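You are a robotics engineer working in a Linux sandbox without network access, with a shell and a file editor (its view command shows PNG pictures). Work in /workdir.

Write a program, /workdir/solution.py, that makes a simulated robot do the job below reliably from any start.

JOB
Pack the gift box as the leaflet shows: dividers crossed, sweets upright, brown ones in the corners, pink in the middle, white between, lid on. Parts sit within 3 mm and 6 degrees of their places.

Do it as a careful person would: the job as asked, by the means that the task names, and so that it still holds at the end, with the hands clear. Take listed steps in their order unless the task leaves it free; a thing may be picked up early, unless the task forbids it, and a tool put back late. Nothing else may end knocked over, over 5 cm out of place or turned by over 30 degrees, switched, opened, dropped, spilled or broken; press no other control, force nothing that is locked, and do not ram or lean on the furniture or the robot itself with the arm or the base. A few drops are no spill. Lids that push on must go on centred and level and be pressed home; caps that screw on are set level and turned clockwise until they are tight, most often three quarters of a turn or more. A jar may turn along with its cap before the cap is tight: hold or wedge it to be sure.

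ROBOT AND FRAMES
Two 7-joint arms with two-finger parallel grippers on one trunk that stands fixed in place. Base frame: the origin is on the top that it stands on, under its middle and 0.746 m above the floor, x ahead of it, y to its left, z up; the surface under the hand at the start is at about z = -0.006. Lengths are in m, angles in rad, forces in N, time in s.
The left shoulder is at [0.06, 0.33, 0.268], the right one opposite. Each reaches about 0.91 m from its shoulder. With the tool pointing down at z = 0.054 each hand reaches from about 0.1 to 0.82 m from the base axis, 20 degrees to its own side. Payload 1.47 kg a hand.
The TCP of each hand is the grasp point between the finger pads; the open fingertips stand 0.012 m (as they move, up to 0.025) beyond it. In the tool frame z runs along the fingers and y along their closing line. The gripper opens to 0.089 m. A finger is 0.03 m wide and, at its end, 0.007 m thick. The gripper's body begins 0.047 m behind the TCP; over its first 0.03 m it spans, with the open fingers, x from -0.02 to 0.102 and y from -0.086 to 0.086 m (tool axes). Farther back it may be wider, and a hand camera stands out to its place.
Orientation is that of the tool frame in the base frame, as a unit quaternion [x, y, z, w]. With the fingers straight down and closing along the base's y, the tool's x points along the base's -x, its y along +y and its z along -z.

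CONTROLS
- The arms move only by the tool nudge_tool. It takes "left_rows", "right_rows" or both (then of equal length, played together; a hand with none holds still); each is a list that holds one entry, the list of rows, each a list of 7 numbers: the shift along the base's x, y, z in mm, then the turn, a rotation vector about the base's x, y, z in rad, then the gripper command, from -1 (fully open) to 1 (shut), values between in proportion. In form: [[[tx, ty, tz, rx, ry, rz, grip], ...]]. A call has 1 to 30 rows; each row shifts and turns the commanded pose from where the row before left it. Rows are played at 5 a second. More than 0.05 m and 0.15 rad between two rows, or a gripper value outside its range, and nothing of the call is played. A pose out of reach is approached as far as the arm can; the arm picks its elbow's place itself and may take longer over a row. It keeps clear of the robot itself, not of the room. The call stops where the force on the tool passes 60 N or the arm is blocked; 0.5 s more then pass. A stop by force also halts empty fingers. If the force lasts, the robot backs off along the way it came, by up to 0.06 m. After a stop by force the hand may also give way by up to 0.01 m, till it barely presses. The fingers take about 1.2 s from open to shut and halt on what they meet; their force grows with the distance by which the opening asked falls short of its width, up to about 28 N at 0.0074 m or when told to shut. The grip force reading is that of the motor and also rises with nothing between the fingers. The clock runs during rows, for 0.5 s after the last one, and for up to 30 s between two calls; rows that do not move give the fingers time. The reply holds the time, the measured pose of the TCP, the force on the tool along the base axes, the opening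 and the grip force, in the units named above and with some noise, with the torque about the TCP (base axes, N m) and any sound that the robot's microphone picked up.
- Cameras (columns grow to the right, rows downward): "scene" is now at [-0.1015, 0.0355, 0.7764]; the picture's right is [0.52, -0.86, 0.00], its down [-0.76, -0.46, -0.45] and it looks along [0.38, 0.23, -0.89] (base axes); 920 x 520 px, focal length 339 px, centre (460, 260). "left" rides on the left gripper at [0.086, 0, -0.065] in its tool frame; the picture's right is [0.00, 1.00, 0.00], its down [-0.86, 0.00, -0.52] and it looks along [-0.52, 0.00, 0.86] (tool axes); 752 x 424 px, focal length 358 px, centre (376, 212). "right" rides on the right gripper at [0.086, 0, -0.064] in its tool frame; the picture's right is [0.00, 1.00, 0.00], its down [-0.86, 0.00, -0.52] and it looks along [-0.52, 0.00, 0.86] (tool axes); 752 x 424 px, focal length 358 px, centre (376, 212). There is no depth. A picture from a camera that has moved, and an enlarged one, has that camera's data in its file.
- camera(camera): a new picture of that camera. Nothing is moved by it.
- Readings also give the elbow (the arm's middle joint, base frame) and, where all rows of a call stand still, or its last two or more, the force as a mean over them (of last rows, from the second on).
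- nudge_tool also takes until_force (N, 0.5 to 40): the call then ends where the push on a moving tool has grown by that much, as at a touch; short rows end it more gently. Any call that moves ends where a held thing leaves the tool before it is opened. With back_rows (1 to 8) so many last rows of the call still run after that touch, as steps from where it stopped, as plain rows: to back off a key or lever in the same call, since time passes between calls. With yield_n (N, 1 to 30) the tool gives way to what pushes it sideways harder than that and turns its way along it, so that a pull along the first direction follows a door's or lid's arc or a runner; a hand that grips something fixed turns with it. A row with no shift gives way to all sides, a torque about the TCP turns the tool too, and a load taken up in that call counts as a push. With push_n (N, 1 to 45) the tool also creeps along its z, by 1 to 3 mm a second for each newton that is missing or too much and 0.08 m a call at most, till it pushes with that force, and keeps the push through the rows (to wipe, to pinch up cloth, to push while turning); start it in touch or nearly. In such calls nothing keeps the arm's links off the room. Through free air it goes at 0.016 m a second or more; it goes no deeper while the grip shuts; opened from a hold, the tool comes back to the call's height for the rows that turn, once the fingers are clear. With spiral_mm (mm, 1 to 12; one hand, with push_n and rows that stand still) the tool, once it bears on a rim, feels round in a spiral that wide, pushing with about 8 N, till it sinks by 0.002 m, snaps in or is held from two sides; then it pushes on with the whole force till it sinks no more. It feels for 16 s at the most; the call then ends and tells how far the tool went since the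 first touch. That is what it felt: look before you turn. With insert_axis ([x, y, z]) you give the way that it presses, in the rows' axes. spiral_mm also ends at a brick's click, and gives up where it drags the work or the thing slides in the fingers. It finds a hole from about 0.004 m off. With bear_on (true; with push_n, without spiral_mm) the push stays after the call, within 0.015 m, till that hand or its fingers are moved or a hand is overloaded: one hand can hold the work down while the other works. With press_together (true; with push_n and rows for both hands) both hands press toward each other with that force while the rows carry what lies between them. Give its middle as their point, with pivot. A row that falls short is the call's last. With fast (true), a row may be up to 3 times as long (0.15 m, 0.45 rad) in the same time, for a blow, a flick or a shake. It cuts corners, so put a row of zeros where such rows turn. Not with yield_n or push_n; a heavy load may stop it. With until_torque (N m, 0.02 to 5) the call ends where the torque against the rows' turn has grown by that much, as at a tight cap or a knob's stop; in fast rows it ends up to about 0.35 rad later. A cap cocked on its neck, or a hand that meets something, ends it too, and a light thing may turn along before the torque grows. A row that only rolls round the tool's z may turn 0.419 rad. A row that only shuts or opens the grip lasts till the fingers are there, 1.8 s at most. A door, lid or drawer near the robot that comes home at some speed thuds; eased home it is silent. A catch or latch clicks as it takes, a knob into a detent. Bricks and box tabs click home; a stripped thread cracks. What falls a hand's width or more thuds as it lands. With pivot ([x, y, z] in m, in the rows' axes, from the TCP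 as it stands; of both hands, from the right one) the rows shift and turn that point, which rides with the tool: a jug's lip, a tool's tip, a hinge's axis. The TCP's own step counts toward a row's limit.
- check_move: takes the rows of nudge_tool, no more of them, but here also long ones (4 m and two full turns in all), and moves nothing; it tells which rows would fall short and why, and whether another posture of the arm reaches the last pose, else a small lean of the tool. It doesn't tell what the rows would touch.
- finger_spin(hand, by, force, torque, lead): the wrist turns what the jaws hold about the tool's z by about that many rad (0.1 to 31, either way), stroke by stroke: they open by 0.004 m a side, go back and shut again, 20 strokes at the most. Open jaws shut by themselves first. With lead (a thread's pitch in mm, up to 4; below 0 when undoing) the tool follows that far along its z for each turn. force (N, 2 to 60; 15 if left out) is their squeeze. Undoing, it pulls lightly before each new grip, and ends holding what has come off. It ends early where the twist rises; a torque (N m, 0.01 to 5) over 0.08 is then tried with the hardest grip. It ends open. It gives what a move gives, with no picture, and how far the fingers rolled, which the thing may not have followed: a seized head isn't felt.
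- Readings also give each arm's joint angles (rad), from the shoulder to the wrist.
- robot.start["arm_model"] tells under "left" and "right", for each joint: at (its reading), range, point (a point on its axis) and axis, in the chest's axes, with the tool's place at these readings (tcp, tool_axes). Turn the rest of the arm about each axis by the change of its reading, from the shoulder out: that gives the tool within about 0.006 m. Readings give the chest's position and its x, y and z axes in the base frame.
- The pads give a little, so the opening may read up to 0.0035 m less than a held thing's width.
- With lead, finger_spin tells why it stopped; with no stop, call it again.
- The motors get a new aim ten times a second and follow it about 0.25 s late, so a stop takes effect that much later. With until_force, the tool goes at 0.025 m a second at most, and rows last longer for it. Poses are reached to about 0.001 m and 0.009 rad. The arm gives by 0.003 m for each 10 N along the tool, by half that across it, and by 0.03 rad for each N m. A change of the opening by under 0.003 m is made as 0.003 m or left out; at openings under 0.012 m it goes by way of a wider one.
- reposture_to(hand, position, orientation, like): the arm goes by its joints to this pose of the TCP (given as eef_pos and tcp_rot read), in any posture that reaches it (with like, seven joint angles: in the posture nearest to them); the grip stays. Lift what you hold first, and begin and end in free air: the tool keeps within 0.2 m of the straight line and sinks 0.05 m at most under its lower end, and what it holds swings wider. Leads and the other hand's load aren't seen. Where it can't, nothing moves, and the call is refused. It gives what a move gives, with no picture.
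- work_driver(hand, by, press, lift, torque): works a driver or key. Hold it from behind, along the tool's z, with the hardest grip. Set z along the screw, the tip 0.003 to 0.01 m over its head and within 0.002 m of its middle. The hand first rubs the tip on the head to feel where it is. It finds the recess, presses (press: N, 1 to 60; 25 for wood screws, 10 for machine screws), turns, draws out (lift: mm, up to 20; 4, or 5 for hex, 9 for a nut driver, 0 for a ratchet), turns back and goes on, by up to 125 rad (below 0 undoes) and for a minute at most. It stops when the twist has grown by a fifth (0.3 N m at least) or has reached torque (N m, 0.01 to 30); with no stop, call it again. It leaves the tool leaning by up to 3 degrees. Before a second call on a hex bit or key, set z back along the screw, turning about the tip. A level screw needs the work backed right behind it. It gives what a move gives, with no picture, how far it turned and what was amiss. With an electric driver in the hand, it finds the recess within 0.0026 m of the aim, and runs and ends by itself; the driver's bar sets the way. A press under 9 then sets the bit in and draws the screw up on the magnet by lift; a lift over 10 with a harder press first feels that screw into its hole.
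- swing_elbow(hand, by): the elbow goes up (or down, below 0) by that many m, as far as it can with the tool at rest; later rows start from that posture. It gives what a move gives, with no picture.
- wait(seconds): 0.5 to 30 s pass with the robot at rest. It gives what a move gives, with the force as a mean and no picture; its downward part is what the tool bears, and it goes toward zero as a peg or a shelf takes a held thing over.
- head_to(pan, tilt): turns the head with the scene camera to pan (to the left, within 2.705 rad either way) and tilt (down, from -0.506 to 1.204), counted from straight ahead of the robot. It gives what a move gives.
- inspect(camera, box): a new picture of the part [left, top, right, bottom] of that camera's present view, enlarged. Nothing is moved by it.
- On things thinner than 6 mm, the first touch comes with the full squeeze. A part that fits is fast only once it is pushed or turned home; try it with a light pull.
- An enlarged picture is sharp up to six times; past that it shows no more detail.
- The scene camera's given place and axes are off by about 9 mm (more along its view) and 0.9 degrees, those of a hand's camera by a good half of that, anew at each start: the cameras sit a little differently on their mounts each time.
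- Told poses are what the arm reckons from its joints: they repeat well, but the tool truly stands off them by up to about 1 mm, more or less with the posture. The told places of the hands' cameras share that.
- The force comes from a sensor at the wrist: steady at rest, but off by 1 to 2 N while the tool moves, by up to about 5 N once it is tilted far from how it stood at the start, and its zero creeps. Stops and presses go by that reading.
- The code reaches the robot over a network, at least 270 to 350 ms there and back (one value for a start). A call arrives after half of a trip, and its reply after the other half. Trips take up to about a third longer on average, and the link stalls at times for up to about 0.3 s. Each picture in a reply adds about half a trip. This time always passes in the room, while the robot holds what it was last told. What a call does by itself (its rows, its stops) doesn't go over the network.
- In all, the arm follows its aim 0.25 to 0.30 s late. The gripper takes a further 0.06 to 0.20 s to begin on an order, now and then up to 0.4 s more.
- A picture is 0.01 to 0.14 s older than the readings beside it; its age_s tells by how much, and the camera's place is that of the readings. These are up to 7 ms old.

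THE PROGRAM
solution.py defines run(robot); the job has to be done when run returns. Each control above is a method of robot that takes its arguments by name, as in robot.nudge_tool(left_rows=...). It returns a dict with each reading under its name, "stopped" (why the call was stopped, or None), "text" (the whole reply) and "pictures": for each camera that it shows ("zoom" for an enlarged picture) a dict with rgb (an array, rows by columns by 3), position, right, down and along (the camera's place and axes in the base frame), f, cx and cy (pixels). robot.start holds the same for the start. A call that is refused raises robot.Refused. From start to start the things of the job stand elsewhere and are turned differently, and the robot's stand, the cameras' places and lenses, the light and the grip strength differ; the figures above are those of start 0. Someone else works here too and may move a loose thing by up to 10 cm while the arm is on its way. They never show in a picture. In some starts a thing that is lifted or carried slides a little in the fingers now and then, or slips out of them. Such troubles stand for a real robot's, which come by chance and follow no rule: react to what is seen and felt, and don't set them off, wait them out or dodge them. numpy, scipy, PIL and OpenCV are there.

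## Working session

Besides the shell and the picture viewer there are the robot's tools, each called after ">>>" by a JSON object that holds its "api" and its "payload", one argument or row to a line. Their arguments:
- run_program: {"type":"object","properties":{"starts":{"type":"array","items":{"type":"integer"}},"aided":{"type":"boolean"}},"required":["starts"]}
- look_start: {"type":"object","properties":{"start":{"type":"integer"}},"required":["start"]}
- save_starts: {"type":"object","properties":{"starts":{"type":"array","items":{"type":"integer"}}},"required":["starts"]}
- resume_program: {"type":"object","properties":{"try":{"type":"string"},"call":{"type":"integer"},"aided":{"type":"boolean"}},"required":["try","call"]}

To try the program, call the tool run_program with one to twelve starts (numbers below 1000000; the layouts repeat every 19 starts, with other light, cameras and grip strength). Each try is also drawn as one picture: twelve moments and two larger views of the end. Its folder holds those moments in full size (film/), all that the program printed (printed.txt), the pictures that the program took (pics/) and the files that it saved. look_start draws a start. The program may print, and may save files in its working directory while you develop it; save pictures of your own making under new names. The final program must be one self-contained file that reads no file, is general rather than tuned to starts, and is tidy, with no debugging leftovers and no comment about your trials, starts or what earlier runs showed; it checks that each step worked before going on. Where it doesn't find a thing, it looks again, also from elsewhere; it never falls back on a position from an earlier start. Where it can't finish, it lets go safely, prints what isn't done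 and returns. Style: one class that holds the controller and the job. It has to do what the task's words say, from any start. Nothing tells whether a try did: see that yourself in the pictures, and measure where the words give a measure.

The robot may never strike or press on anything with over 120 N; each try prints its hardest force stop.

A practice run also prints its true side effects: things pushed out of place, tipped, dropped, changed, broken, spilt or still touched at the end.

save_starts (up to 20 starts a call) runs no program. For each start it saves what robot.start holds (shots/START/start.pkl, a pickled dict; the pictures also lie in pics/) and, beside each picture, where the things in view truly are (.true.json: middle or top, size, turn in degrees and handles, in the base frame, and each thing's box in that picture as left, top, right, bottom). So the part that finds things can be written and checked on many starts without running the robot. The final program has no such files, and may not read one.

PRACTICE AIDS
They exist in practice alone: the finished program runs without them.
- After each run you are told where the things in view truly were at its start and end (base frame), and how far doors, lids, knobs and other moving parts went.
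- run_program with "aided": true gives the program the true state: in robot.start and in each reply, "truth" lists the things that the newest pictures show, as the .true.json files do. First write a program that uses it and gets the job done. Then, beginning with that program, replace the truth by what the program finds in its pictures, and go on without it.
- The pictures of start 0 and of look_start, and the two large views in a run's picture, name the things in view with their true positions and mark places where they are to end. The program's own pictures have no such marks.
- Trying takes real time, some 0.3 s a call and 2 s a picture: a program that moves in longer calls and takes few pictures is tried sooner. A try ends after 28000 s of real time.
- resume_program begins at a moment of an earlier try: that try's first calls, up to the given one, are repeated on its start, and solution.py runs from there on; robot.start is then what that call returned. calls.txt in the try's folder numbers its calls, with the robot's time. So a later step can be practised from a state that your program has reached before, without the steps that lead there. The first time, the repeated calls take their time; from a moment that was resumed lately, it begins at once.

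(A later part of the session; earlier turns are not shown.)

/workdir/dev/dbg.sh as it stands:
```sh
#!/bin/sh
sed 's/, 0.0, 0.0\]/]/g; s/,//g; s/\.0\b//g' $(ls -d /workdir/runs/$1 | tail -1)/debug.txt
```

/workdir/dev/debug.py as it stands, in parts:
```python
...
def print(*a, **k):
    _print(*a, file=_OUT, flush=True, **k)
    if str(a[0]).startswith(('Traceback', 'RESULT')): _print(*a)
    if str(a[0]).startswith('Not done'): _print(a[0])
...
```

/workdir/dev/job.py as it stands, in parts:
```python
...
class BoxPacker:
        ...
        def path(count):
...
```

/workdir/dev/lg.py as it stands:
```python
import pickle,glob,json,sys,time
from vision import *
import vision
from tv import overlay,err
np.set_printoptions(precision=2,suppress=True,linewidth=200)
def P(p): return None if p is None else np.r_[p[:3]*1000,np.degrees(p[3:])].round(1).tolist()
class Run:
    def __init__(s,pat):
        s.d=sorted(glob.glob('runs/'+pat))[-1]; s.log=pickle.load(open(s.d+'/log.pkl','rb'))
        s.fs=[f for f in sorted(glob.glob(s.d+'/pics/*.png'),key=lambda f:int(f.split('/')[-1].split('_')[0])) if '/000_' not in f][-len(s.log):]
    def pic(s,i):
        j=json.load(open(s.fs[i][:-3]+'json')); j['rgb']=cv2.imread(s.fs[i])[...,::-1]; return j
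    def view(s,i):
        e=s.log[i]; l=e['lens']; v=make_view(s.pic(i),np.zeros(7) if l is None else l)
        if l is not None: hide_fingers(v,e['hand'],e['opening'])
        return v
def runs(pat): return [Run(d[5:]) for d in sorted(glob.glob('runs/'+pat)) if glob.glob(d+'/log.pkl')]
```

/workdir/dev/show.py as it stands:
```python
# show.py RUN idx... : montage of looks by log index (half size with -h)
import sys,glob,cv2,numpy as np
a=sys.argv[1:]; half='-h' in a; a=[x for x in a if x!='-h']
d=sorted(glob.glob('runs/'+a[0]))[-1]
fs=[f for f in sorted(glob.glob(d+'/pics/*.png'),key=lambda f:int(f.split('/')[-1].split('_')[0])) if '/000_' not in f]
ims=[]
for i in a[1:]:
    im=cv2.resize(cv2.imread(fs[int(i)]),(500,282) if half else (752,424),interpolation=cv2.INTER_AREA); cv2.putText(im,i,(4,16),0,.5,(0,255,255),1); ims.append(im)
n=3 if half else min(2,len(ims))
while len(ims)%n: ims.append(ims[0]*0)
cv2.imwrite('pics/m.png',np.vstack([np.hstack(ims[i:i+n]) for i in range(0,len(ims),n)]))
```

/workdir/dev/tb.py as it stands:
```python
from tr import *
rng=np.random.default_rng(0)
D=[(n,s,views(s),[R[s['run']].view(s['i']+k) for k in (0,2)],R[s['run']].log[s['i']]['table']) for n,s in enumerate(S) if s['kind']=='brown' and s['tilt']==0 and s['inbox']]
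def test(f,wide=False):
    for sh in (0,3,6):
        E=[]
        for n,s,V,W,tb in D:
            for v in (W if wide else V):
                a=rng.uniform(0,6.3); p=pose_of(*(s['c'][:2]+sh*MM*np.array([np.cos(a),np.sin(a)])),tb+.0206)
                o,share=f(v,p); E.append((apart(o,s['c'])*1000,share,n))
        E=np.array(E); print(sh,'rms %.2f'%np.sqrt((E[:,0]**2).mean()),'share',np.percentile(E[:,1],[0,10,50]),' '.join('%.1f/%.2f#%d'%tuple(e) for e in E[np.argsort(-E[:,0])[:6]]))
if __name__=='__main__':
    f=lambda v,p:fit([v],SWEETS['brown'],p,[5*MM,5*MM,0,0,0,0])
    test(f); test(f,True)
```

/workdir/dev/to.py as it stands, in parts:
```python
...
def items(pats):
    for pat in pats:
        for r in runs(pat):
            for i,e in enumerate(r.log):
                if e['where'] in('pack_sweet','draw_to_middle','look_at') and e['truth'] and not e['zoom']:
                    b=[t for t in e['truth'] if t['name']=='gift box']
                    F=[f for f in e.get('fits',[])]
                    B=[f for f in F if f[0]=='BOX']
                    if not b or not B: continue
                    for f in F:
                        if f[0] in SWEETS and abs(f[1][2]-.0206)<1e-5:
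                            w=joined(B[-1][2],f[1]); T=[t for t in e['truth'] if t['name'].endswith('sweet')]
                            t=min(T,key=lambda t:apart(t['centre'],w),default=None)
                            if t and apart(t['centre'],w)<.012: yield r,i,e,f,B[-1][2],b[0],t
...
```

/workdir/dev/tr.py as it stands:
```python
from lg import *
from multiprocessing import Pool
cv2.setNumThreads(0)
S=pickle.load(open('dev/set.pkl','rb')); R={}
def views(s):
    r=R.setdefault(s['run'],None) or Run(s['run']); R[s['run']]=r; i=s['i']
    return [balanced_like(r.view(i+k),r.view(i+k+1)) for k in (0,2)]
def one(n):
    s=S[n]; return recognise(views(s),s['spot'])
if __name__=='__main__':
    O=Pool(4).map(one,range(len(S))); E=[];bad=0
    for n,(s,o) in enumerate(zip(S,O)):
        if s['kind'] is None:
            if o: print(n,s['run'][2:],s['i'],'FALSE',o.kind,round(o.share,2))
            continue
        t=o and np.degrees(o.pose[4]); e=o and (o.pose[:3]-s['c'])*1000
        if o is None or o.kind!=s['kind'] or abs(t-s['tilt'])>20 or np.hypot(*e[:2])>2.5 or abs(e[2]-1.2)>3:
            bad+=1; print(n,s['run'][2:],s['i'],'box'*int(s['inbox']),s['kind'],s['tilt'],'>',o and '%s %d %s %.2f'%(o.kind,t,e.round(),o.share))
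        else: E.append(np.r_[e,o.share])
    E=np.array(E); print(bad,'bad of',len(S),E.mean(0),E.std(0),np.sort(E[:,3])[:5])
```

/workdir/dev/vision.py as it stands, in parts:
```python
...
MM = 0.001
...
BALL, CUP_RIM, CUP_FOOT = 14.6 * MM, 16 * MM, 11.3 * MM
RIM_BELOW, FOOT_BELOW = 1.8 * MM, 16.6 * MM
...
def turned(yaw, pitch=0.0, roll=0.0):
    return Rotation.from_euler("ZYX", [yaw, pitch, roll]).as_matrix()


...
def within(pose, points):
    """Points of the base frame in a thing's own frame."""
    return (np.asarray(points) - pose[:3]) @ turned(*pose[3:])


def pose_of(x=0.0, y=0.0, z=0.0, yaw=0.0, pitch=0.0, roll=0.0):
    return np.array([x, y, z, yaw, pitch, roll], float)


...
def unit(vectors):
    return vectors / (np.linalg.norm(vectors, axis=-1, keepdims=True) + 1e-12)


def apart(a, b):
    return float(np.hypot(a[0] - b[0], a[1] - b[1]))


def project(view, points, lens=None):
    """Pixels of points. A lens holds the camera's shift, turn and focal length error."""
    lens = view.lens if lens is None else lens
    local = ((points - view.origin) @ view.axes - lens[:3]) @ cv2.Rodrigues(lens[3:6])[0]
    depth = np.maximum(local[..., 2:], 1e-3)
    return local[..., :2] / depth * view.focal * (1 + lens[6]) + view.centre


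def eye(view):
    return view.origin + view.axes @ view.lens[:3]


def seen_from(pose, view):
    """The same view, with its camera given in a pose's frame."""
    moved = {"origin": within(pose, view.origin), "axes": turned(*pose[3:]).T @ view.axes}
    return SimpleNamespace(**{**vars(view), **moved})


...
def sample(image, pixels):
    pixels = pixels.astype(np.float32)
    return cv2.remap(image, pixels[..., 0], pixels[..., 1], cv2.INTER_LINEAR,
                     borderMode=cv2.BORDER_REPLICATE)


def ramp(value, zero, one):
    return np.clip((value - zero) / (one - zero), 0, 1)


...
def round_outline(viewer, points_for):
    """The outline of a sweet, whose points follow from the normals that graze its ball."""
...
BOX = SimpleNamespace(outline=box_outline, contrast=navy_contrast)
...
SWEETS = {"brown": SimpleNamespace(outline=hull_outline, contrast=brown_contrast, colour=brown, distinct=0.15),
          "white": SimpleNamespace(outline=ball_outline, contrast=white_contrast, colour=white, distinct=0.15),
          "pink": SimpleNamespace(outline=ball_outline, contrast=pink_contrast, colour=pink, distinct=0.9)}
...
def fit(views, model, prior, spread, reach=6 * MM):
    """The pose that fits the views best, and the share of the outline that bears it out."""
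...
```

View /workdir/pics/m.png

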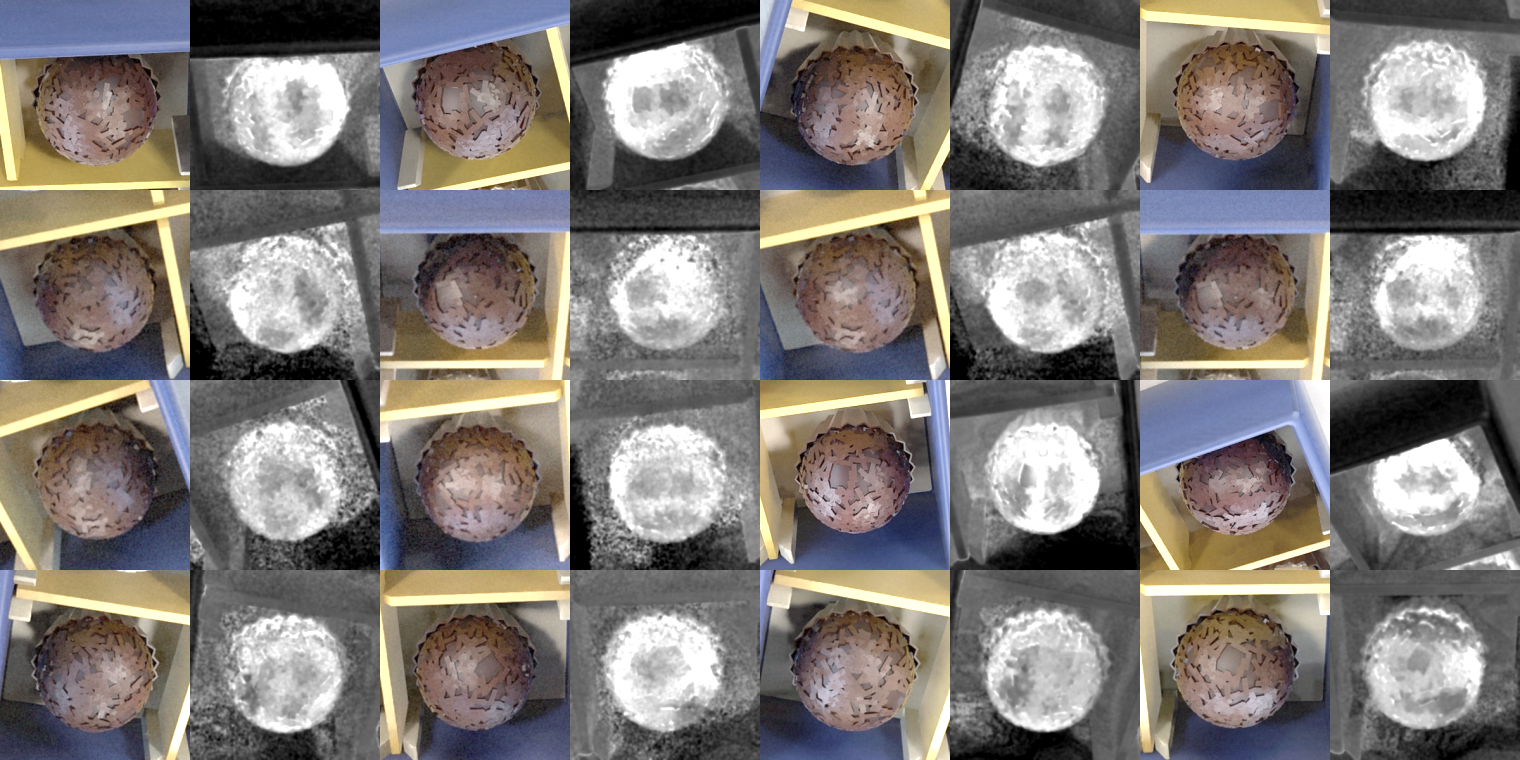

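```bash
cd /workdir && cat > dev/tb3.py <<'E'
from tb import *
import to
def redness(rgb):
    r,g,b=np.moveaxis(np.log(rgb+.03),-1,0); return np.minimum(r-g,r+.4*b-1.4*g)
def top_outline(viewer,rim=15.7*MM):
    def points_for(grazing, level):
        options = np.array([BALL * grazing, rim * level - [0, 0, RIM_BELOW]])
        return options[(options * grazing).sum(2).argmax(0), np.arange(len(level))]
    return round_outline(viewer, points_for)
def mk(d=1.2,blur=.5,cap=.12):
    def f(view,pose):
        scale=view.focal/np.linalg.norm(pose[:3]-eye(view))
        im=redness(cv2.GaussianBlur(view.rgb,(0,0),blur*MM*scale)).astype(np.float32)
        o=top_outline(within(pose_of(*pose[:3]),eye(view)))
        sh=np.mgrid[-9:9.1:.25,-9:9.1:.25,:1].reshape(3,-1).T*MM
        a,b=(sample(im,project(view,pose[:3]+sh[:,None]+o[:,0]+w*d*MM*o[:,2])) for w in (-1,1))
        sc=np.tanh((a-b)/cap).mean(1); k=sc.argmax()
        return pose+pose_of(*sh[k]),sc[k]
    return f
W=[(r.view(i),B,b,t,r.d[14:],i) for r,i,e,f,B,b,t in to.items(['061_*']) if f[0]=='brown' and e['where']!='draw_to_middle']
for a in ((1.2,.5,.12),(.8,.4,.08),(1.6,.5,.12)):
    print(a); f=mk(*a); test(f) if a[0]==1.2 else 0; test(f,True)
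    E=[]
    for v,B,b,t,n,i in W:
        tb=pose_of(*b['centre'][:2],0,B[3]); c=within(tb,t['centre'])[:2]; o,s=f(seen_from(B,v),pose_of(*(c/.048).round()*.048,.0206)); E.append((apart(o,c)*1000,s,int(n),i))
    E=np.array(E); print(len(E),'rms %.2f'%np.sqrt((E[:,0]**2).mean()),np.percentile(E[:,1],[0,10,50]),' '.join('%.1f/%.2f#%d:%d'%tuple(e) for e in E[np.argsort(-E[:,0])[:6]]))
E
sed -i 's/for sh in (0,3,6)/for sh in (6,)/' dev/tb.py; python dev/tb3.py
```

```text
(1.2, 0.5, 0.12)
6 rms 1.70 share [0.58 0.67 0.79] 6.4/0.59#123 4.5/0.82#143 4.0/0.58#172 3.1/0.78#78 2.8/0.73#138 2.5/0.63#178
6 rms 2.50 share [0.53 0.6  0.71] 5.0/0.74#178 4.5/0.56#84 4.1/0.79#143 3.9/0.69#141 3.8/0.70#170 3.7/0.66#123
90 rms 1.98 [0.6  0.66 0.75] 4.7/0.69#32:124 3.7/0.68#52:89 3.6/0.75#4:131 3.6/0.67#32:124 3.5/0.61#16:85 3.5/0.72#52:83
(0.8, 0.4, 0.08)
6 rms 2.52 share [0.49 0.57 0.71] 4.5/0.62#172 4.3/0.78#143 4.2/0.70#178 4.2/0.54#84 4.0/0.60#174 3.9/0.68#141
90 rms 1.93 [0.6  0.66 0.75] 4.2/0.69#32:124 3.9/0.62#2:204 3.8/0.66#4:147 3.5/0.74#52:83 3.4/0.66#5:87 3.2/0.85#52:67
(1.6, 0.5, 0.12)
6 rms 2.47 share [0.61 0.69 0.79] 5.1/0.63#84 4.5/0.78#141 4.5/0.74#172 4.4/0.81#178 4.3/0.77#123 4.0/0.74#181
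90 rms 1.96 [0.67 0.74 0.83] 4.8/0.75#32:124 4.2/0.67#16:85 4.1/0.78#32:124 4.0/0.67#16:85 4.0/0.68#70:235 3.8/0.72#52:89
```

```bash
cd /workdir && python - <<'E'
s=open('dev/tb3.py').read()
s=s.replace("def mk(d=1.2,blur=.5,cap=.12):","def mk(d=1.2,blur=.5,cap=.12,sec=.5,ball=14.6,rim=15.7):")
s=s.replace("def top_outline(viewer,rim=15.7*MM):","def top_outline(viewer,BALL,rim):")
s=s.replace("o=top_outline(within(pose_of(*pose[:3]),eye(view)))","e=within(pose_of(*pose[:3]),eye(view)); o=top_outline(e,ball*MM,rim*MM); o=o[unit(o[:,2,:2])@unit(e[:2])<sec]")
s=s[:s.index("for a in ((1.2")]+'''
def ev(f):
    E=[]
    for v,B,b,t,n,i in W:
        tb=pose_of(*b['centre'][:2],0,B[3]); c=within(tb,t['centre'])[:2]; v=seen_from(B,v); o,s=f(v,pose_of(*(c/.048).round()*.048,.0206)); E.append((apart(o,c)*1000,s,int(n),i,(o[:2]-c)@unit(eye(v)[:2]-c)*1000))
    E=np.array(E); print('wide rms %.2f bias %.2f'%(np.sqrt((E[:,0]**2).mean()),E[:,4].mean()),np.percentile(E[:,1],[0,50]),' '.join('%.1f/%.2f#%d:%d(%.1f)'%tuple(e) for e in E[np.argsort(-E[:,0])[:4]]))
    for wide in (0,1):
      E=[]
      for n,s,V,WW,tb in D:
        for v in (WW if wide else V):
            o,sh=f(v,pose_of(*s['c'][:2]+.003,tb+.0206)); c=s['c'][:2]; E.append((apart(o,c)*1000,sh,n,0,(o[:2]-c)@unit(eye(v)[:2]-c)*1000))
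      E=np.array(E); print('zw'[wide],'rms %.2f bias %.2f'%(np.sqrt((E[:,0]**2).mean()),E[:,4].mean()),np.percentile(E[:,1],[0,50]),' '.join('%.1f/%.2f#%d:%d(%.1f)'%tuple(e) for e in E[np.argsort(-E[:,0])[:4]]))
if __name__=='__main__':
  for a in eval(sys.argv[1]): print(a); ev(mk(*a))
'''
open('dev/tb3.py','w').write(s)
E
python dev/tb3.py "[(1.2,.5,.12,.5),(1.2,.5,.12,.25),(1,.5,.2,.35,15,16)]"
```

```text
(1.2, 0.5, 0.12, 0.5)
wide rms 2.35 bias -1.77 [0.6  0.81] 4.3/0.74#52:89(-4.0) 4.2/0.83#0:78(-4.1) 4.1/0.83#32:124(-3.8) 3.9/0.69#2:198(-3.2)
z rms 2.39 bias -2.07 [0.64 0.82] 4.1/0.73#180:0(-3.6) 4.0/0.75#178:0(-3.6) 3.8/0.76#138:0(-3.8) 3.8/0.70#182:0(-3.6)
w rms 2.97 bias -2.70 [0.62 0.79] 5.1/0.71#138:0(-5.0) 5.0/0.86#178:0(-4.6) 4.6/0.66#174:0(-4.3) 4.2/0.81#170:0(-4.2)
(1.2, 0.5, 0.12, 0.25)
wide rms 2.34 bias -1.81 [0.68 0.84] 4.1/0.82#32:124(-3.8) 4.1/0.88#0:78(-3.9) 4.0/0.90#4:131(-4.0) 4.0/0.87#5:71(-3.9)
z rms 2.36 bias -2.11 [0.72 0.84] 4.1/0.75#180:0(-3.6) 3.8/0.75#178:0(-3.3) 3.8/0.81#138:0(-3.8) 3.6/0.92#84:0(-3.6)
w rms 2.90 bias -2.66 [0.61 0.81] 5.0/0.87#178:0(-4.6) 4.8/0.74#138:0(-4.7) 4.3/0.82#180:0(-3.9) 4.0/0.88#170:0(-4.0)
(1, 0.5, 0.2, 0.35, 15, 16)
wide rms 1.67 bias -0.99 [0.4  0.62] 3.2/0.64#4:92(-2.8) 3.1/0.68#0:72(-3.1) 3.1/0.62#32:124(-2.8) 3.1/0.65#0:78(-2.8)
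z rms 1.54 bias -1.24 [0.45 0.61] 2.9/0.59#180:0(-2.7) 2.9/0.57#182:0(-2.4) 2.9/0.57#178:0(-2.7) 2.8/0.58#138:0(-2.7)
w rms 2.24 bias -1.97 [0.41 0.58] 4.1/0.70#178:0(-3.6) 3.5/0.48#138:0(-3.5) 3.4/0.61#181:0(-3.1) 3.3/0.52#174:0(-3.3)
```

```bash
cd /workdir && cat > dev/tb4.py <<'E'
from tb3 import *
def mk(d=1,pre=.7,lo=.2,hi=.0,sec=.5,ball=15,rim=16,post=.5):
    def f(view,pose):
        scale=view.focal/np.linalg.norm(pose[:3]-eye(view))
        im=redness(cv2.GaussianBlur(view.rgb,(0,0),pre)).astype(np.float32)
        e=within(pose_of(*pose[:3]),eye(view)); o=top_outline(e,ball*MM,rim*MM)
        ref=np.median(sample(im,project(view,pose[:3]+o[:,0]*np.array([.3,.5,.7])[:,None,None])))
        im=cv2.GaussianBlur(ramp(im,ref-lo,ref-hi),(0,0),post*MM*scale)
        o=o[unit(o[:,2,:2])@unit(e[:2])<sec]
        sh=np.mgrid[-9:9.1:.25,-9:9.1:.25,:1].reshape(3,-1).T*MM
        a,b=(sample(im,project(view,pose[:3]+sh[:,None]+o[:,0]+w*d*MM*o[:,2])) for w in (-1,1))
        sc=(a-b).mean(1); k=sc.argmax()
        return pose+pose_of(*sh[k]),sc[k]
    return f
for a in eval(sys.argv[1]): print(a); ev(mk(**a))
E
python dev/tb4.py "[{},dict(sec=2),dict(lo=.15,hi=.03,sec=.7),dict(lo=.3,hi=-.05,sec=.7)]"
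```

```text
{}
wide rms 1.27 bias -0.63 [0.35 0.55] 2.7/0.55#32:124(-2.5) 2.6/0.48#16:85(-2.6) 2.5/0.50#5:87(-2.5) 2.4/0.59#0:72(-2.4)
z rms 1.18 bias -0.94 [0.37 0.55] 2.3/0.55#138:0(-2.2) 2.3/0.45#178:0(-2.2) 2.1/0.65#143:0(-2.1) 2.0/0.48#180:0(-2.0)
w rms 1.83 bias -1.59 [0.34 0.5 ] 3.5/0.44#138:0(-3.5) 3.2/0.49#178:0(-2.9) 2.9/0.57#84:0(-2.8) 2.8/0.42#177:0(-2.8)
{'sec': 2}
wide rms 1.15 bias -0.51 [0.32 0.5 ] 2.9/0.44#32:124(-2.6) 2.6/0.37#16:85(-2.5) 2.3/0.51#52:83(-2.3) 2.1/0.49#2:204(-1.8)
z rms 1.41 bias -0.89 [0.3  0.55] 7.8/0.30#123:0(-7.8) 2.1/0.55#143:0(-2.1) 2.0/0.56#138:0(-2.0) 2.0/0.44#178:0(-2.0)
w rms 1.86 bias -1.42 [0.32 0.44] 7.7/0.33#123:0(-7.7) 3.4/0.32#178:0(-3.1) 3.0/0.41#178:0(-2.6) 2.8/0.39#174:0(-2.8)
{'lo': 0.15, 'hi': 0.03, 'sec': 0.7}
wide rms 1.20 bias -0.51 [0.39 0.61] 2.7/0.63#32:124(-2.5) 2.7/0.48#16:85(-2.7) 2.3/0.70#52:83(-2.3) 2.2/0.51#5:87(-2.2)
z rms 1.12 bias -0.85 [0.35 0.62] 2.3/0.60#138:0(-2.2) 2.0/0.45#183:0(-1.8) 2.0/0.42#178:0(-2.0) 1.8/0.45#172:0(-1.8)
w rms 1.68 bias -1.39 [0.35 0.57] 3.3/0.52#138:0(-3.2) 2.9/0.43#178:0(-2.6) 2.9/0.47#177:0(-2.8) 2.8/0.43#170:0(-2.7)
{'lo': 0.3, 'hi': -0.05, 'sec': 0.7}
wide rms 1.41 bias -0.85 [0.23 0.38] 3.1/0.38#32:124(-2.8) 2.7/0.32#16:85(-2.7) 2.7/0.37#0:78(-2.5) 2.6/0.46#52:83(-2.6)
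z rms 1.19 bias -0.95 [0.28 0.42] 2.3/0.41#138:0(-2.2) 2.3/0.33#178:0(-2.2) 2.1/0.50#143:0(-2.1) 2.0/0.37#180:0(-2.0)
w rms 1.92 bias -1.66 [0.24 0.36] 3.3/0.29#138:0(-3.2) 3.3/0.35#178:0(-2.9) 3.1/0.35#181:0(-2.6) 3.1/0.27#177:0(-3.0)
```

```bash
cd /workdir && cat > dev/tb5.py <<'E'
from tr import *
import os
if not os.path.exists('/tmp/B.pkl'):
    D=[]
    for n,s in enumerate(S):
        if s['kind'] and s['tilt']<2 and s['inbox']:
            V=views(s); r=R[s['run']]
            for k in (0,1):
                e=r.log[s['i']+2*k]; w=r.view(s['i']+2*k); b=[t for t in e['truth'] if t['name']=='gift box']
                if not b: continue
                B,sh=fit([w],BOX,e['box'],[5*MM,5*MM,.5*MM,.05,0,0],4*MM); dz=B[2]-e['table']
                c=within(pose_of(*b[0]['centre'][:2],0,B[3]),s['c'])[:2]
                z=seen_from(B,V[k]); z.rgb=z.rgb.astype(np.float16); w=seen_from(B,w); w.rgb=w.rgb.astype(np.float16)
                D.append((n,k,s['kind'],z,w,c,dz,sh))
    pickle.dump(D,open('/tmp/B.pkl','wb'))
D=pickle.load(open('/tmp/B.pkl','rb'))
def ev(f,kind,wides=(0,1)):
    for wide in wides:
        E=[]
        for n,k,kd,z,w,c,dz,bs in D:
            if kd!=kind: continue
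            v=SimpleNamespace(**vars(w if wide else z)); v.rgb=v.rgb.astype(np.float32)
            o,sh=f(v,pose_of(*(c/.048).round()*.048,.0206)); E.append((apart(o,c)*1000,sh,n,k,(o[:2]-c)@unit(eye(v)[:2]-c)*1000))
        E=np.array(E); print(kind,'zw'[wide],len(E),'rms %.2f bias %.2f'%(np.sqrt((E[:,0]**2).mean()),E[:,4].mean()),np.percentile(E[:,1],[0,50]),' '.join('%.1f/%.2f#%d:%d(%.1f)'%tuple(e) for e in E[np.argsort(-E[:,0])[:4]]))
def redness(rgb):
    r,g,b=np.moveaxis(np.log(rgb+.03),-1,0); return np.minimum(r-g,r+.4*b-1.4*g)
def top_outline(viewer,BALL,rim):
    def points_for(grazing, level):
        options = np.array([BALL * grazing, rim * level - [0, 0, RIM_BELOW]])
        return options[(options * grazing).sum(2).argmax(0), np.arange(len(level))]
    return round_outline(viewer, points_for)
def mk(d=1,pre=.7,lo=.15,hi=.03,sec=.7,ball=15,rim=16,post=.5):
    def f(view,pose):
        scale=view.focal/np.linalg.norm(pose[:3]-eye(view))
        im=redness(cv2.GaussianBlur(view.rgb,(0,0),pre)).astype(np.float32)
        e=within(pose_of(*pose[:3]),eye(view)); o=top_outline(e,ball*MM,rim*MM)
        ref=np.median(sample(im,project(view,pose[:3]+o[:,0]*np.array([.3,.5,.7])[:,None,None])))
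        im=cv2.GaussianBlur(ramp(im,ref-lo,ref-hi),(0,0),post*MM*scale)
        o=o[unit(o[:,2,:2])@unit(e[:2])<sec]
        sh=np.mgrid[-9:9.1:.25,-9:9.1:.25,:1].reshape(3,-1).T*MM
        a,b=(sample(im,project(view,pose[:3]+sh[:,None]+o[:,0]+w*d*MM*o[:,2])) for w in (-1,1))
        sc=(a-b).mean(1); k=sc.argmax()
        return pose+pose_of(*sh[k]),sc[k]
    return f
if __name__=='__main__':
    print('dz',np.percentile([d[6]*1000 for d in D],[0,10,50,90,100]),'share',np.percentile([d[7] for d in D],[0,10,50]))
    for k in ('white','pink','brown'): ev(lambda v,p:fit([v],SWEETS[k],p,[5*MM,5*MM,0,0,0,0]),k)
    for a in eval(sys.argv[1]): print(a); ev(mk(**a),'brown')
E
python dev/tb5.py "[{},dict(ball=15.5),dict(ball=15.8)]"
```

```text
dz [-1.08 -0.49 -0.08  0.36  1.42] share [0.56 0.63 0.72]
white z 30 rms 0.62 bias -0.19 [0.75 0.97] 1.2/0.80#164:0(0.6) 1.1/1.00#128:0(-1.1) 0.9/1.00#69:0(-0.9) 0.9/1.00#128:1(-0.4)
white w 30 rms 0.59 bias -0.15 [0.73 0.95] 1.1/0.97#128:0(-1.1) 0.9/0.77#164:0(0.3) 0.9/0.95#95:1(-0.6) 0.9/0.98#128:1(-0.4)
pink z 20 rms 0.78 bias -0.34 [0.7  0.98] 1.3/0.70#162:0(0.2) 1.1/0.93#88:0(-1.1) 1.1/0.98#89:0(-1.0) 1.0/1.00#92:1(0.2)
pink w 20 rms 0.74 bias -0.16 [0.73 0.99] 1.2/0.73#162:0(0.2) 1.0/1.00#92:1(0.3) 1.0/0.73#162:1(0.4) 1.0/0.97#88:0(-1.0)
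brown z 72 rms 1.69 bias -0.52 [0.58 0.78] 7.9/0.70#177:0(7.4) 7.8/0.67#177:1(1.6) 2.5/0.90#170:1(-1.9) 1.7/0.65#141:1(-1.7)
brown w 72 rms 1.69 bias -0.51 [0.42 0.73] 7.4/0.47#177:1(2.3) 5.9/0.53#177:0(3.8) 3.8/0.42#27:1(3.7) 2.1/0.80#174:0(-0.3)
{}
brown z 72 rms 0.78 bias -0.20 [0.29 0.61] 1.5/0.68#78:0(-0.6) 1.4/0.60#106:0(1.3) 1.4/0.53#174:0(-0.2) 1.3/0.60#132:1(-1.3)
brown w 72 rms 1.32 bias -0.74 [0.28 0.55] 2.8/0.42#181:0(-1.7) 2.7/0.44#170:0(-1.8) 2.7/0.44#178:0(-1.8) 2.6/0.46#177:1(-2.5)
{'ball': 15.5}
brown z 72 rms 0.88 bias 0.46 [0.31 0.58] 2.0/0.58#106:0(2.0) 1.7/0.56#174:0(0.4) 1.6/0.46#183:1(1.6) 1.5/0.53#176:1(1.2)
brown w 72 rms 1.06 bias -0.04 [0.29 0.55] 2.7/0.43#170:0(-1.3) 2.5/0.47#178:0(-0.9) 2.5/0.45#181:0(-0.9) 1.8/0.61#106:0(1.8)
{'ball': 15.8}
brown z 72 rms 1.15 bias 0.79 [0.29 0.56] 2.3/0.57#106:0(2.2) 2.2/0.44#183:1(2.1) 2.0/0.52#176:0(2.0) 2.0/0.69#84:0(2.0)
brown w 72 rms 1.12 bias 0.32 [0.27 0.53] 2.8/0.43#170:0(-0.8) 2.4/0.47#178:0(-0.7) 2.4/0.56#106:0(2.3) 2.1/0.37#183:1(1.8)
```

```bash
cd /workdir; cat > dev/to3.py <<'E'
from to import *
A=[]
for r,i,e,f,B,b,t in items(sys.argv[1:]):
    if e['where']!='pack_sweet': continue
    tb=pose_of(*b['centre'][:2],0,B[3]); o=(within(tb,t['centre'])[:2] if f[0]=='brown' else f[2][:2])-f[1][:2]
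    o=(turned(B[3]-e['hand'][3])@np.r_[o,0])[:2]*1000
    H=[g for k in (i-2,i-1) for g in r.log[k].get('fits',[]) if g[0] in SWEETS]
    d=(H[-1][2]-H[0][1])[:2]*1000; A.append((list(SWEETS).index(f[0]),int(r.d[14:]),*o,*d))
A=np.array(A)
for k in range(3):
    a=A[A[:,0]==k]; print(list(SWEETS)[k],len(a),'land',a[:,2:4].mean(0),a[:,2:4].std(0),'held',a[:,4:].mean(0),a[:,4:].std(0),'without',(a[:,2:4]+a[:,4:]).mean(0),(a[:,2:4]+a[:,4:]).std(0))
print([(int(a[1]),round(float(a[4]),1),round(float(a[2]),1)) for a in A if abs(a[4])>1.3])
E
python dev/to3.py '061_*'; dev/dbg.sh 061_start4 | grep -B7 -A3 'call 109 it is not' | cut -c1-150;  dev/dbg.sh 061_start5 | grep -B5  'call 139 it is not' | cut -c1-150; dev/dbg.sh 061_start2 | grep -B4  -E 'call (89|121|1023) the' | cut -c1-180; dev/dbg.sh 061_start32 | grep -B4  -E 'call (219|527) (the|it)' | cut -c1-180
```

```text
brown 48 land [0.65 0.11] [1.07 0.97] held [-0.12 -0.05] [1.02 0.27] without [0.54 0.07] [1.06 0.95]
white 49 land [0.23 0.31] [1.07 1.1 ] held [ 0.6 -0.1] [1.06 0.39] without [0.83 0.21] [0.71 1.01]
pink 13 land [-0.12  0.55] [1.04 1.85] held [ 0.03 -0.21] [1.02 1.09] without [-0.09  0.34] [0.85 0.94]
[(0, 1.5, -0.4), (0, 1.5, -0.5), (16, 1.4, 0.1), (3, 1.4, -0.2), (3, 1.5, -0.2), (32, -1.5, 1.4), (32, 2.9, -1.1), (32, -1.4, -0.3), (4, 1.4, 0.4), (4, 2.9, -1.7), (4, -2.0, 2.9), (5, 1.8, -0.6), (5, 2.2, -1.2), (5, 2.8, -1.2), (5, 2.6, -0.7), (5, 3.5, -2.3), (5, 1.5, -0.6), (6, -1.3, 1.5), (6, -2.5, 2.8), (6, -1.6, 1.6), (70, 1.6, -2.4), (70, -1.7, 3.2), (70, -2.2, 1.0), (70, -1.8, 1.1), (70, -1.8, 3.1)]
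>> take [0] call 97 t 225
    settle [0.1 0.2 -0.5 -0.2 0.3 -0] jaw 20.1/0.1
    jaw 0 -> 2.3/24.5
>> line_up [] call 104 t 240.3
   STOPPED call 105 stopped in row 6 (left hand): the held thing left the tool; the commanded pose is now the measured one
   look 21 call 109 left line_up
    fit measure_held DIV [-4.1 0 0.4 0 -0.3 0] d [0 0 0 0] 0
RESULT trouble pack_divider [2] call 109 it is not in the fingers
>> recover [] call 109 t 248.4
    settle [-0.4 0.4 0 -0.2 -0.1 -0.3] jaw 0/22.7
>> lower_in ['left'] call 113 t 257
    jaw 0 -> 2.4/24.2
   STOPPED call 133 stopped in row 6 (left hand): the held thing left the tool; the commanded pose is now the measured one
>> line_up [] call 135 t 280.5
   look 26 call 139 left line_up
    fit measure_held DIV [1.7 -0.4 -0.6 0.2 0.2 0] d [0.1 -0.4 0 0.2] 0.04
RESULT trouble pack_divider [3] call 139 it is not in the fingers
   look 16 call 82 right approach
>> take [0] call 82 t 199.9
    settle [-0.6 -0.8 -0.6 0.5 -0.1 -0] jaw 20/0
   touch call 89 [-0.6 0.2 11.6] [0.3 -0.2 0.3] [0.03 0.05 0]
RESULT trouble pack_divider [1] call 89 the fingers met something
--
   look 19 call 114 right approach
>> take [0] call 114 t 270.1
    settle [0.2 -0.4 0.2 -0.3 0.2 0.1] jaw 20/0.1
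   touch call 121 [0.3 -0.1 11.5] [0.1 -0.1 0.1] [0.03 0.02 -0.01]
RESULT trouble pack_divider [1] call 121 the fingers met something
--
   FELL call 1021 left hand out of reach approached as far as the arm can: row 1 (row 1: the arm would meet the robot's body; short by 0.007 m and 0.14 rad)
   FELL call 1022 left hand out of reach approached as far as the arm can: row 1 (row 1: the arm would meet the robot's body; short by 0.007 m and 0.14 rad)
   FELL call 1023 left hand out of reach approached as far as the arm can: row 1 (row 1: the arm would meet the robot's body; short by 0.007 m and 0.14 rad)
   SHORT call 1023 left [114.6 484.3 70.5 -136.5 -14.3 0] [165.6 484 109.3 -71 5 0.4]
RESULT trouble put_lid [] call 1023 the hand did not get where it should
   look 42 call 217 right approach
>> take [] call 217 t 447.5
    settle [-0.3 -0.2 0 -0.2 -0.2 0.1] jaw 44.4/0.1
   touch call 219 [-0.1 -0 18.6] [0.6 -0.2 0.9] [0.04 0.05 -0.01]
RESULT trouble pack_sweet [(1 0)] call 219 the fingers met something
--
>> take [] call 520 t 996
    settle [-0.1 -0 -0.1 0.1 -0.1 0.1] jaw 59.5/0
    jaw 30 -> 38.1/21.7
   STOPPED call 526 stopped in row 5 (left hand): the held thing left the tool; the commanded pose is now the measured one
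RESULT trouble put_lid [] call 527 it slipped out of the fingers
```

```bash
cd /workdir && dev/dbg.sh 061_start4 | grep -A22 'call 109 it is not' | grep -E 'TRUTH|plan|touch|jaw 0' | cut -c1-170;  dev/dbg.sh 061_start5 | grep -A22  'call 139 it is not' | grep -E 'TRUTH|plan|touch|jaw 0'| cut -c1-170; dev/dbg.sh 061_start2 | grep -B12 -A16 -E 'call (121) the' | grep -E 'plan|look|TRUTH' | cut -c1-180; dev/dbg.sh 061_start32 | grep -A14  -E 'call (527) (the|it)' | grep -E 'TRUTH|plan' | cut -c1-180; for s in 4:105 5:133 32:526 14:162 70:174 4:555 4:743; do grep -E "^ *${s#*:}\b" runs/061_start${s%:*}/calls.txt | cut -c1-150; done; python dev/show.py 061_start2 16 19
```

```text
    settle [-0.4 0.4 0 -0.2 -0.1 -0.3] jaw 0/22.7
   touch call 114 [0.1 0.3 16] [0.2 0.3 0.7] [0 0.01 0]
    settle [0.5 -0.8 -0.2 0.4 0 0.3] jaw 0/22.5
   touch call 120 [1 -0.1 15.9] [-0.2 -0.1 0.1] [0.02 -0.04 -0.01]
    settle [0.5 -0.1 0.4 -0.2 -0.1 -0.3] jaw 0/22.9
   touch call 126 [1.1 -0.2 16.2] [-0.3 0.1 0.9] [-0.02 -0.06 -0.01]
    settle [0.3 -0.5 0.1 0.4 0 0.3] jaw 0/22.9
   touch call 132 [0.1 0.3 16] [-0.1 0.2 0.4] [0.01 -0.03 -0.01]
    settle [0.1 -0.3 -0.4 -0.2 -0.2 -0.2] jaw 0/23
   touch call 135 [0.4 -0.6 15.9] [-0.4 0.2 0.1] [-0.04 -0.06 -0.01]
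    settle [-0 -0.1 -0.2 -0.1 -0 0.4] jaw 0/22.4
   touch call 140 [-0.5 -0.4 16] [-0.6 0.1 0.4] [-0.03 -0.08 -0.01]
    settle [-0.1 0 0 0.4 0.4 -0.3] jaw 0/22.7
   touch call 143 [1 -0.4 16.2] [-0.3 -0.2 0.2] [0.01 -0.05 -0.01]
    settle [-0.4 -0.2 0.2 -0.2 -0.2 -0.2] jaw 0/22
   touch call 148 [0.1 -0.7 16.3] [-0.1 0.2 0.5] [-0.04 -0.02 -0.01]
    settle [-0.3 0.1 -0.2 -0.2 -0.1 -0.3] jaw 0/22.4
   touch call 151 [0.2 -0.2 15.8] [-0.3] [-0.01 -0.04 -0.01]
    settle [-0.4 -0 0.2 0.4 0 0.3] jaw 0/22.7
   touch call 155 [-0.1 -0.1 16.2] [-0.5 0.2 0.5] [-0.03 -0.07 -0.02]
    settle [-0 0.1 -0.2 0 -0.1 -0.2] jaw 0/21.9
   touch call 144 [0.3 -0.2 15.4] [0.1 0 0.4] [-0.01 0.03 0.01]
    settle [-0.5 -0 0 0 -0.3 0.2] jaw 0/23
   touch call 150 [-0.2 -0.1 15.2] [0 0.3 0.1] [-0.05]
    settle [-0.2 -0.2 0.2 0 0.3 -0.1] jaw 0/22.9
   touch call 154 [0 -0.1 15.1] [-0.3 0.1 0.4] [0 -0.03 0.01]
    settle [0.3 0.3 0.1 0 0.3 -0.1] jaw 0/22.6
   touch call 157 [0.4 0.4 15.1] [0.1 -0.1 0] [0.03 0.01 0.01]
    settle [0.3 -0.3 0.4 0 0.2 0.4] jaw 0/23.1
   touch call 161 [-0 -0.1 15.2] [0 -0.1 0.3] [-0.01 -0.01 0.01]
    settle [0.1 -0.3 -0.2 0 -0.2 -0.1] jaw 0/22.6
   touch call 164 [-0.1 -0.2 15.1] [-0.2 0.3 0.3] [-0.04 -0.03 0.02]
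    settle [0.6 -0.4 -0.2 0 -0.2 -0.1] jaw 0/22.8
   touch call 170 [0.8 -0.1 15.3] [-0.1 -0.2 -0.1] [-0.01 -0.03 0.01]
    settle [-0.3 0 0.2 0 -0.3 0.3] jaw 0/22.8
   touch call 173 [-0.1 -0.1 15.4] [0.1 -0.3 0.4] [0.04 0 0.01]
    settle [0.1 -0.4 -0.1 0 0.3 -0.1] jaw 0/22.9
   touch call 179 [0.3 -0.5 15.2] [0 -0.5 0.4] [0.04 -0.03 0.01]
    settle [0.4 0.1 0 0 -0.2 -0.1] jaw 0/22.7
   touch call 185 [0.9 0.1 15.2] [-0.4 0.1 0.4] [0 -0.05 0.01]
  plan right [187.7 308.8 12.5 282.4] [0 0 2 0 14.3 0] [-24 0 15 270]
   look 18 call 107 right approach
  plan right [183.2 308.3 12.5 282.6] [0 0 2 0 14.3 0] [-24 0 15 270]
   look 19 call 114 right approach
   TRUTH divi 0.3 z4; divi@[0.271 0.328 0.012] t180!; divi@[0.315 0.338 0.012] t180!
   look 20 call 129 left sightings
   look 21 call 134 right sightings
   look 22 call 136 right sightings
   look 23 call 138 right sightings
   look 24 call 142 scene sightings
   look 25 call 143 scene sightings
   look 26 call 145 left sightings
   TRUTH divi 0.5 z4; divi 0.5 z4; divi 1 z4 t180; divi 0.5 z4 t180; choc 0.4 z4; choc 0.8 z4; choc 0.8 z4; choc 1.4 z4; coco 1.7 z4; coco 1.6 z4; coco 2.7 z4; coco 0.7 z4; stra 1 
105 242.5 s nudge_tool
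133 277.8 s nudge_tool
526 1009.7 s nudge_tool
162 357.8 s nudge_tool
174 382.9 s nudge_tool
555 1038.2 s nudge_tool
743 1396.2 s nudge_tool
```

View /workdir/pics/m.png

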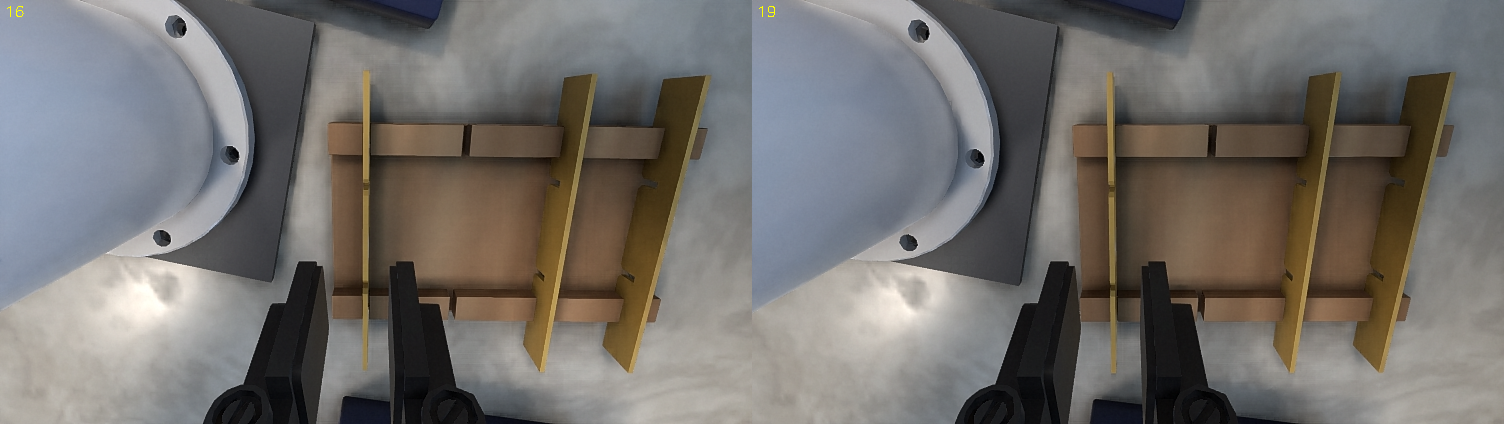

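```bash
cd /workdir && cp dev/job.py dev/job_v3.py && cp dev/vision.py dev/vision_v3.py; for s in 16 2 6 4; do dev/dbg.sh 061_start$s | grep -E '^  plan' | python -c "
import sys,re,numpy as np
for l in sys.stdin:
    h=l.split()[1]; v=[list(map(float,x.split())) for x in re.findall(r'\[(.*?)\]',l)]
    s=1 if h=='left' else -1; d=np.hypot(v[0][0]-60,v[0][1]+s*330); o=np.hypot(v[0][0]-60,v[0][1]-s*330)
    if min(d,o)<150: print($s,h,round(d),round(o),v[1])
" | uniq; done
```

```text
16 right 143 675 [0.0, 0.0, 2.0, 0.0, 14.3, 0.0]
16 right 139 681 [0.0, 0.0, 2.0, 0.0, 14.3, 0.0]
16 right 104 653 [48.0, 0.0, 0.0, 0.0]
16 right 98 655 [-48.0, 0.0, 0.0, 0.0]
2 right 124 652 [48.0, 0.0, 0.0, 0.0]
2 right 125 650 [0.0, 0.0, 2.0, 0.0, 14.3, 0.0]
2 right 129 651 [0.0, 0.0, 2.0, 0.0, 14.3, 0.0]
2 right 125 650 [0.0, 0.0, 2.0, 0.0, 14.3, 0.0]
2 right 124 651 [48.0, 0.0, 0.0, 0.0]
2 right 125 651 [48.0, 0.0, 0.0, 0.0]
6 left 140 648 [-9.0, 0.0, -5.5, 180.0]
6 left 141 647 [-9.0, 0.0, -5.5, 180.0]
```

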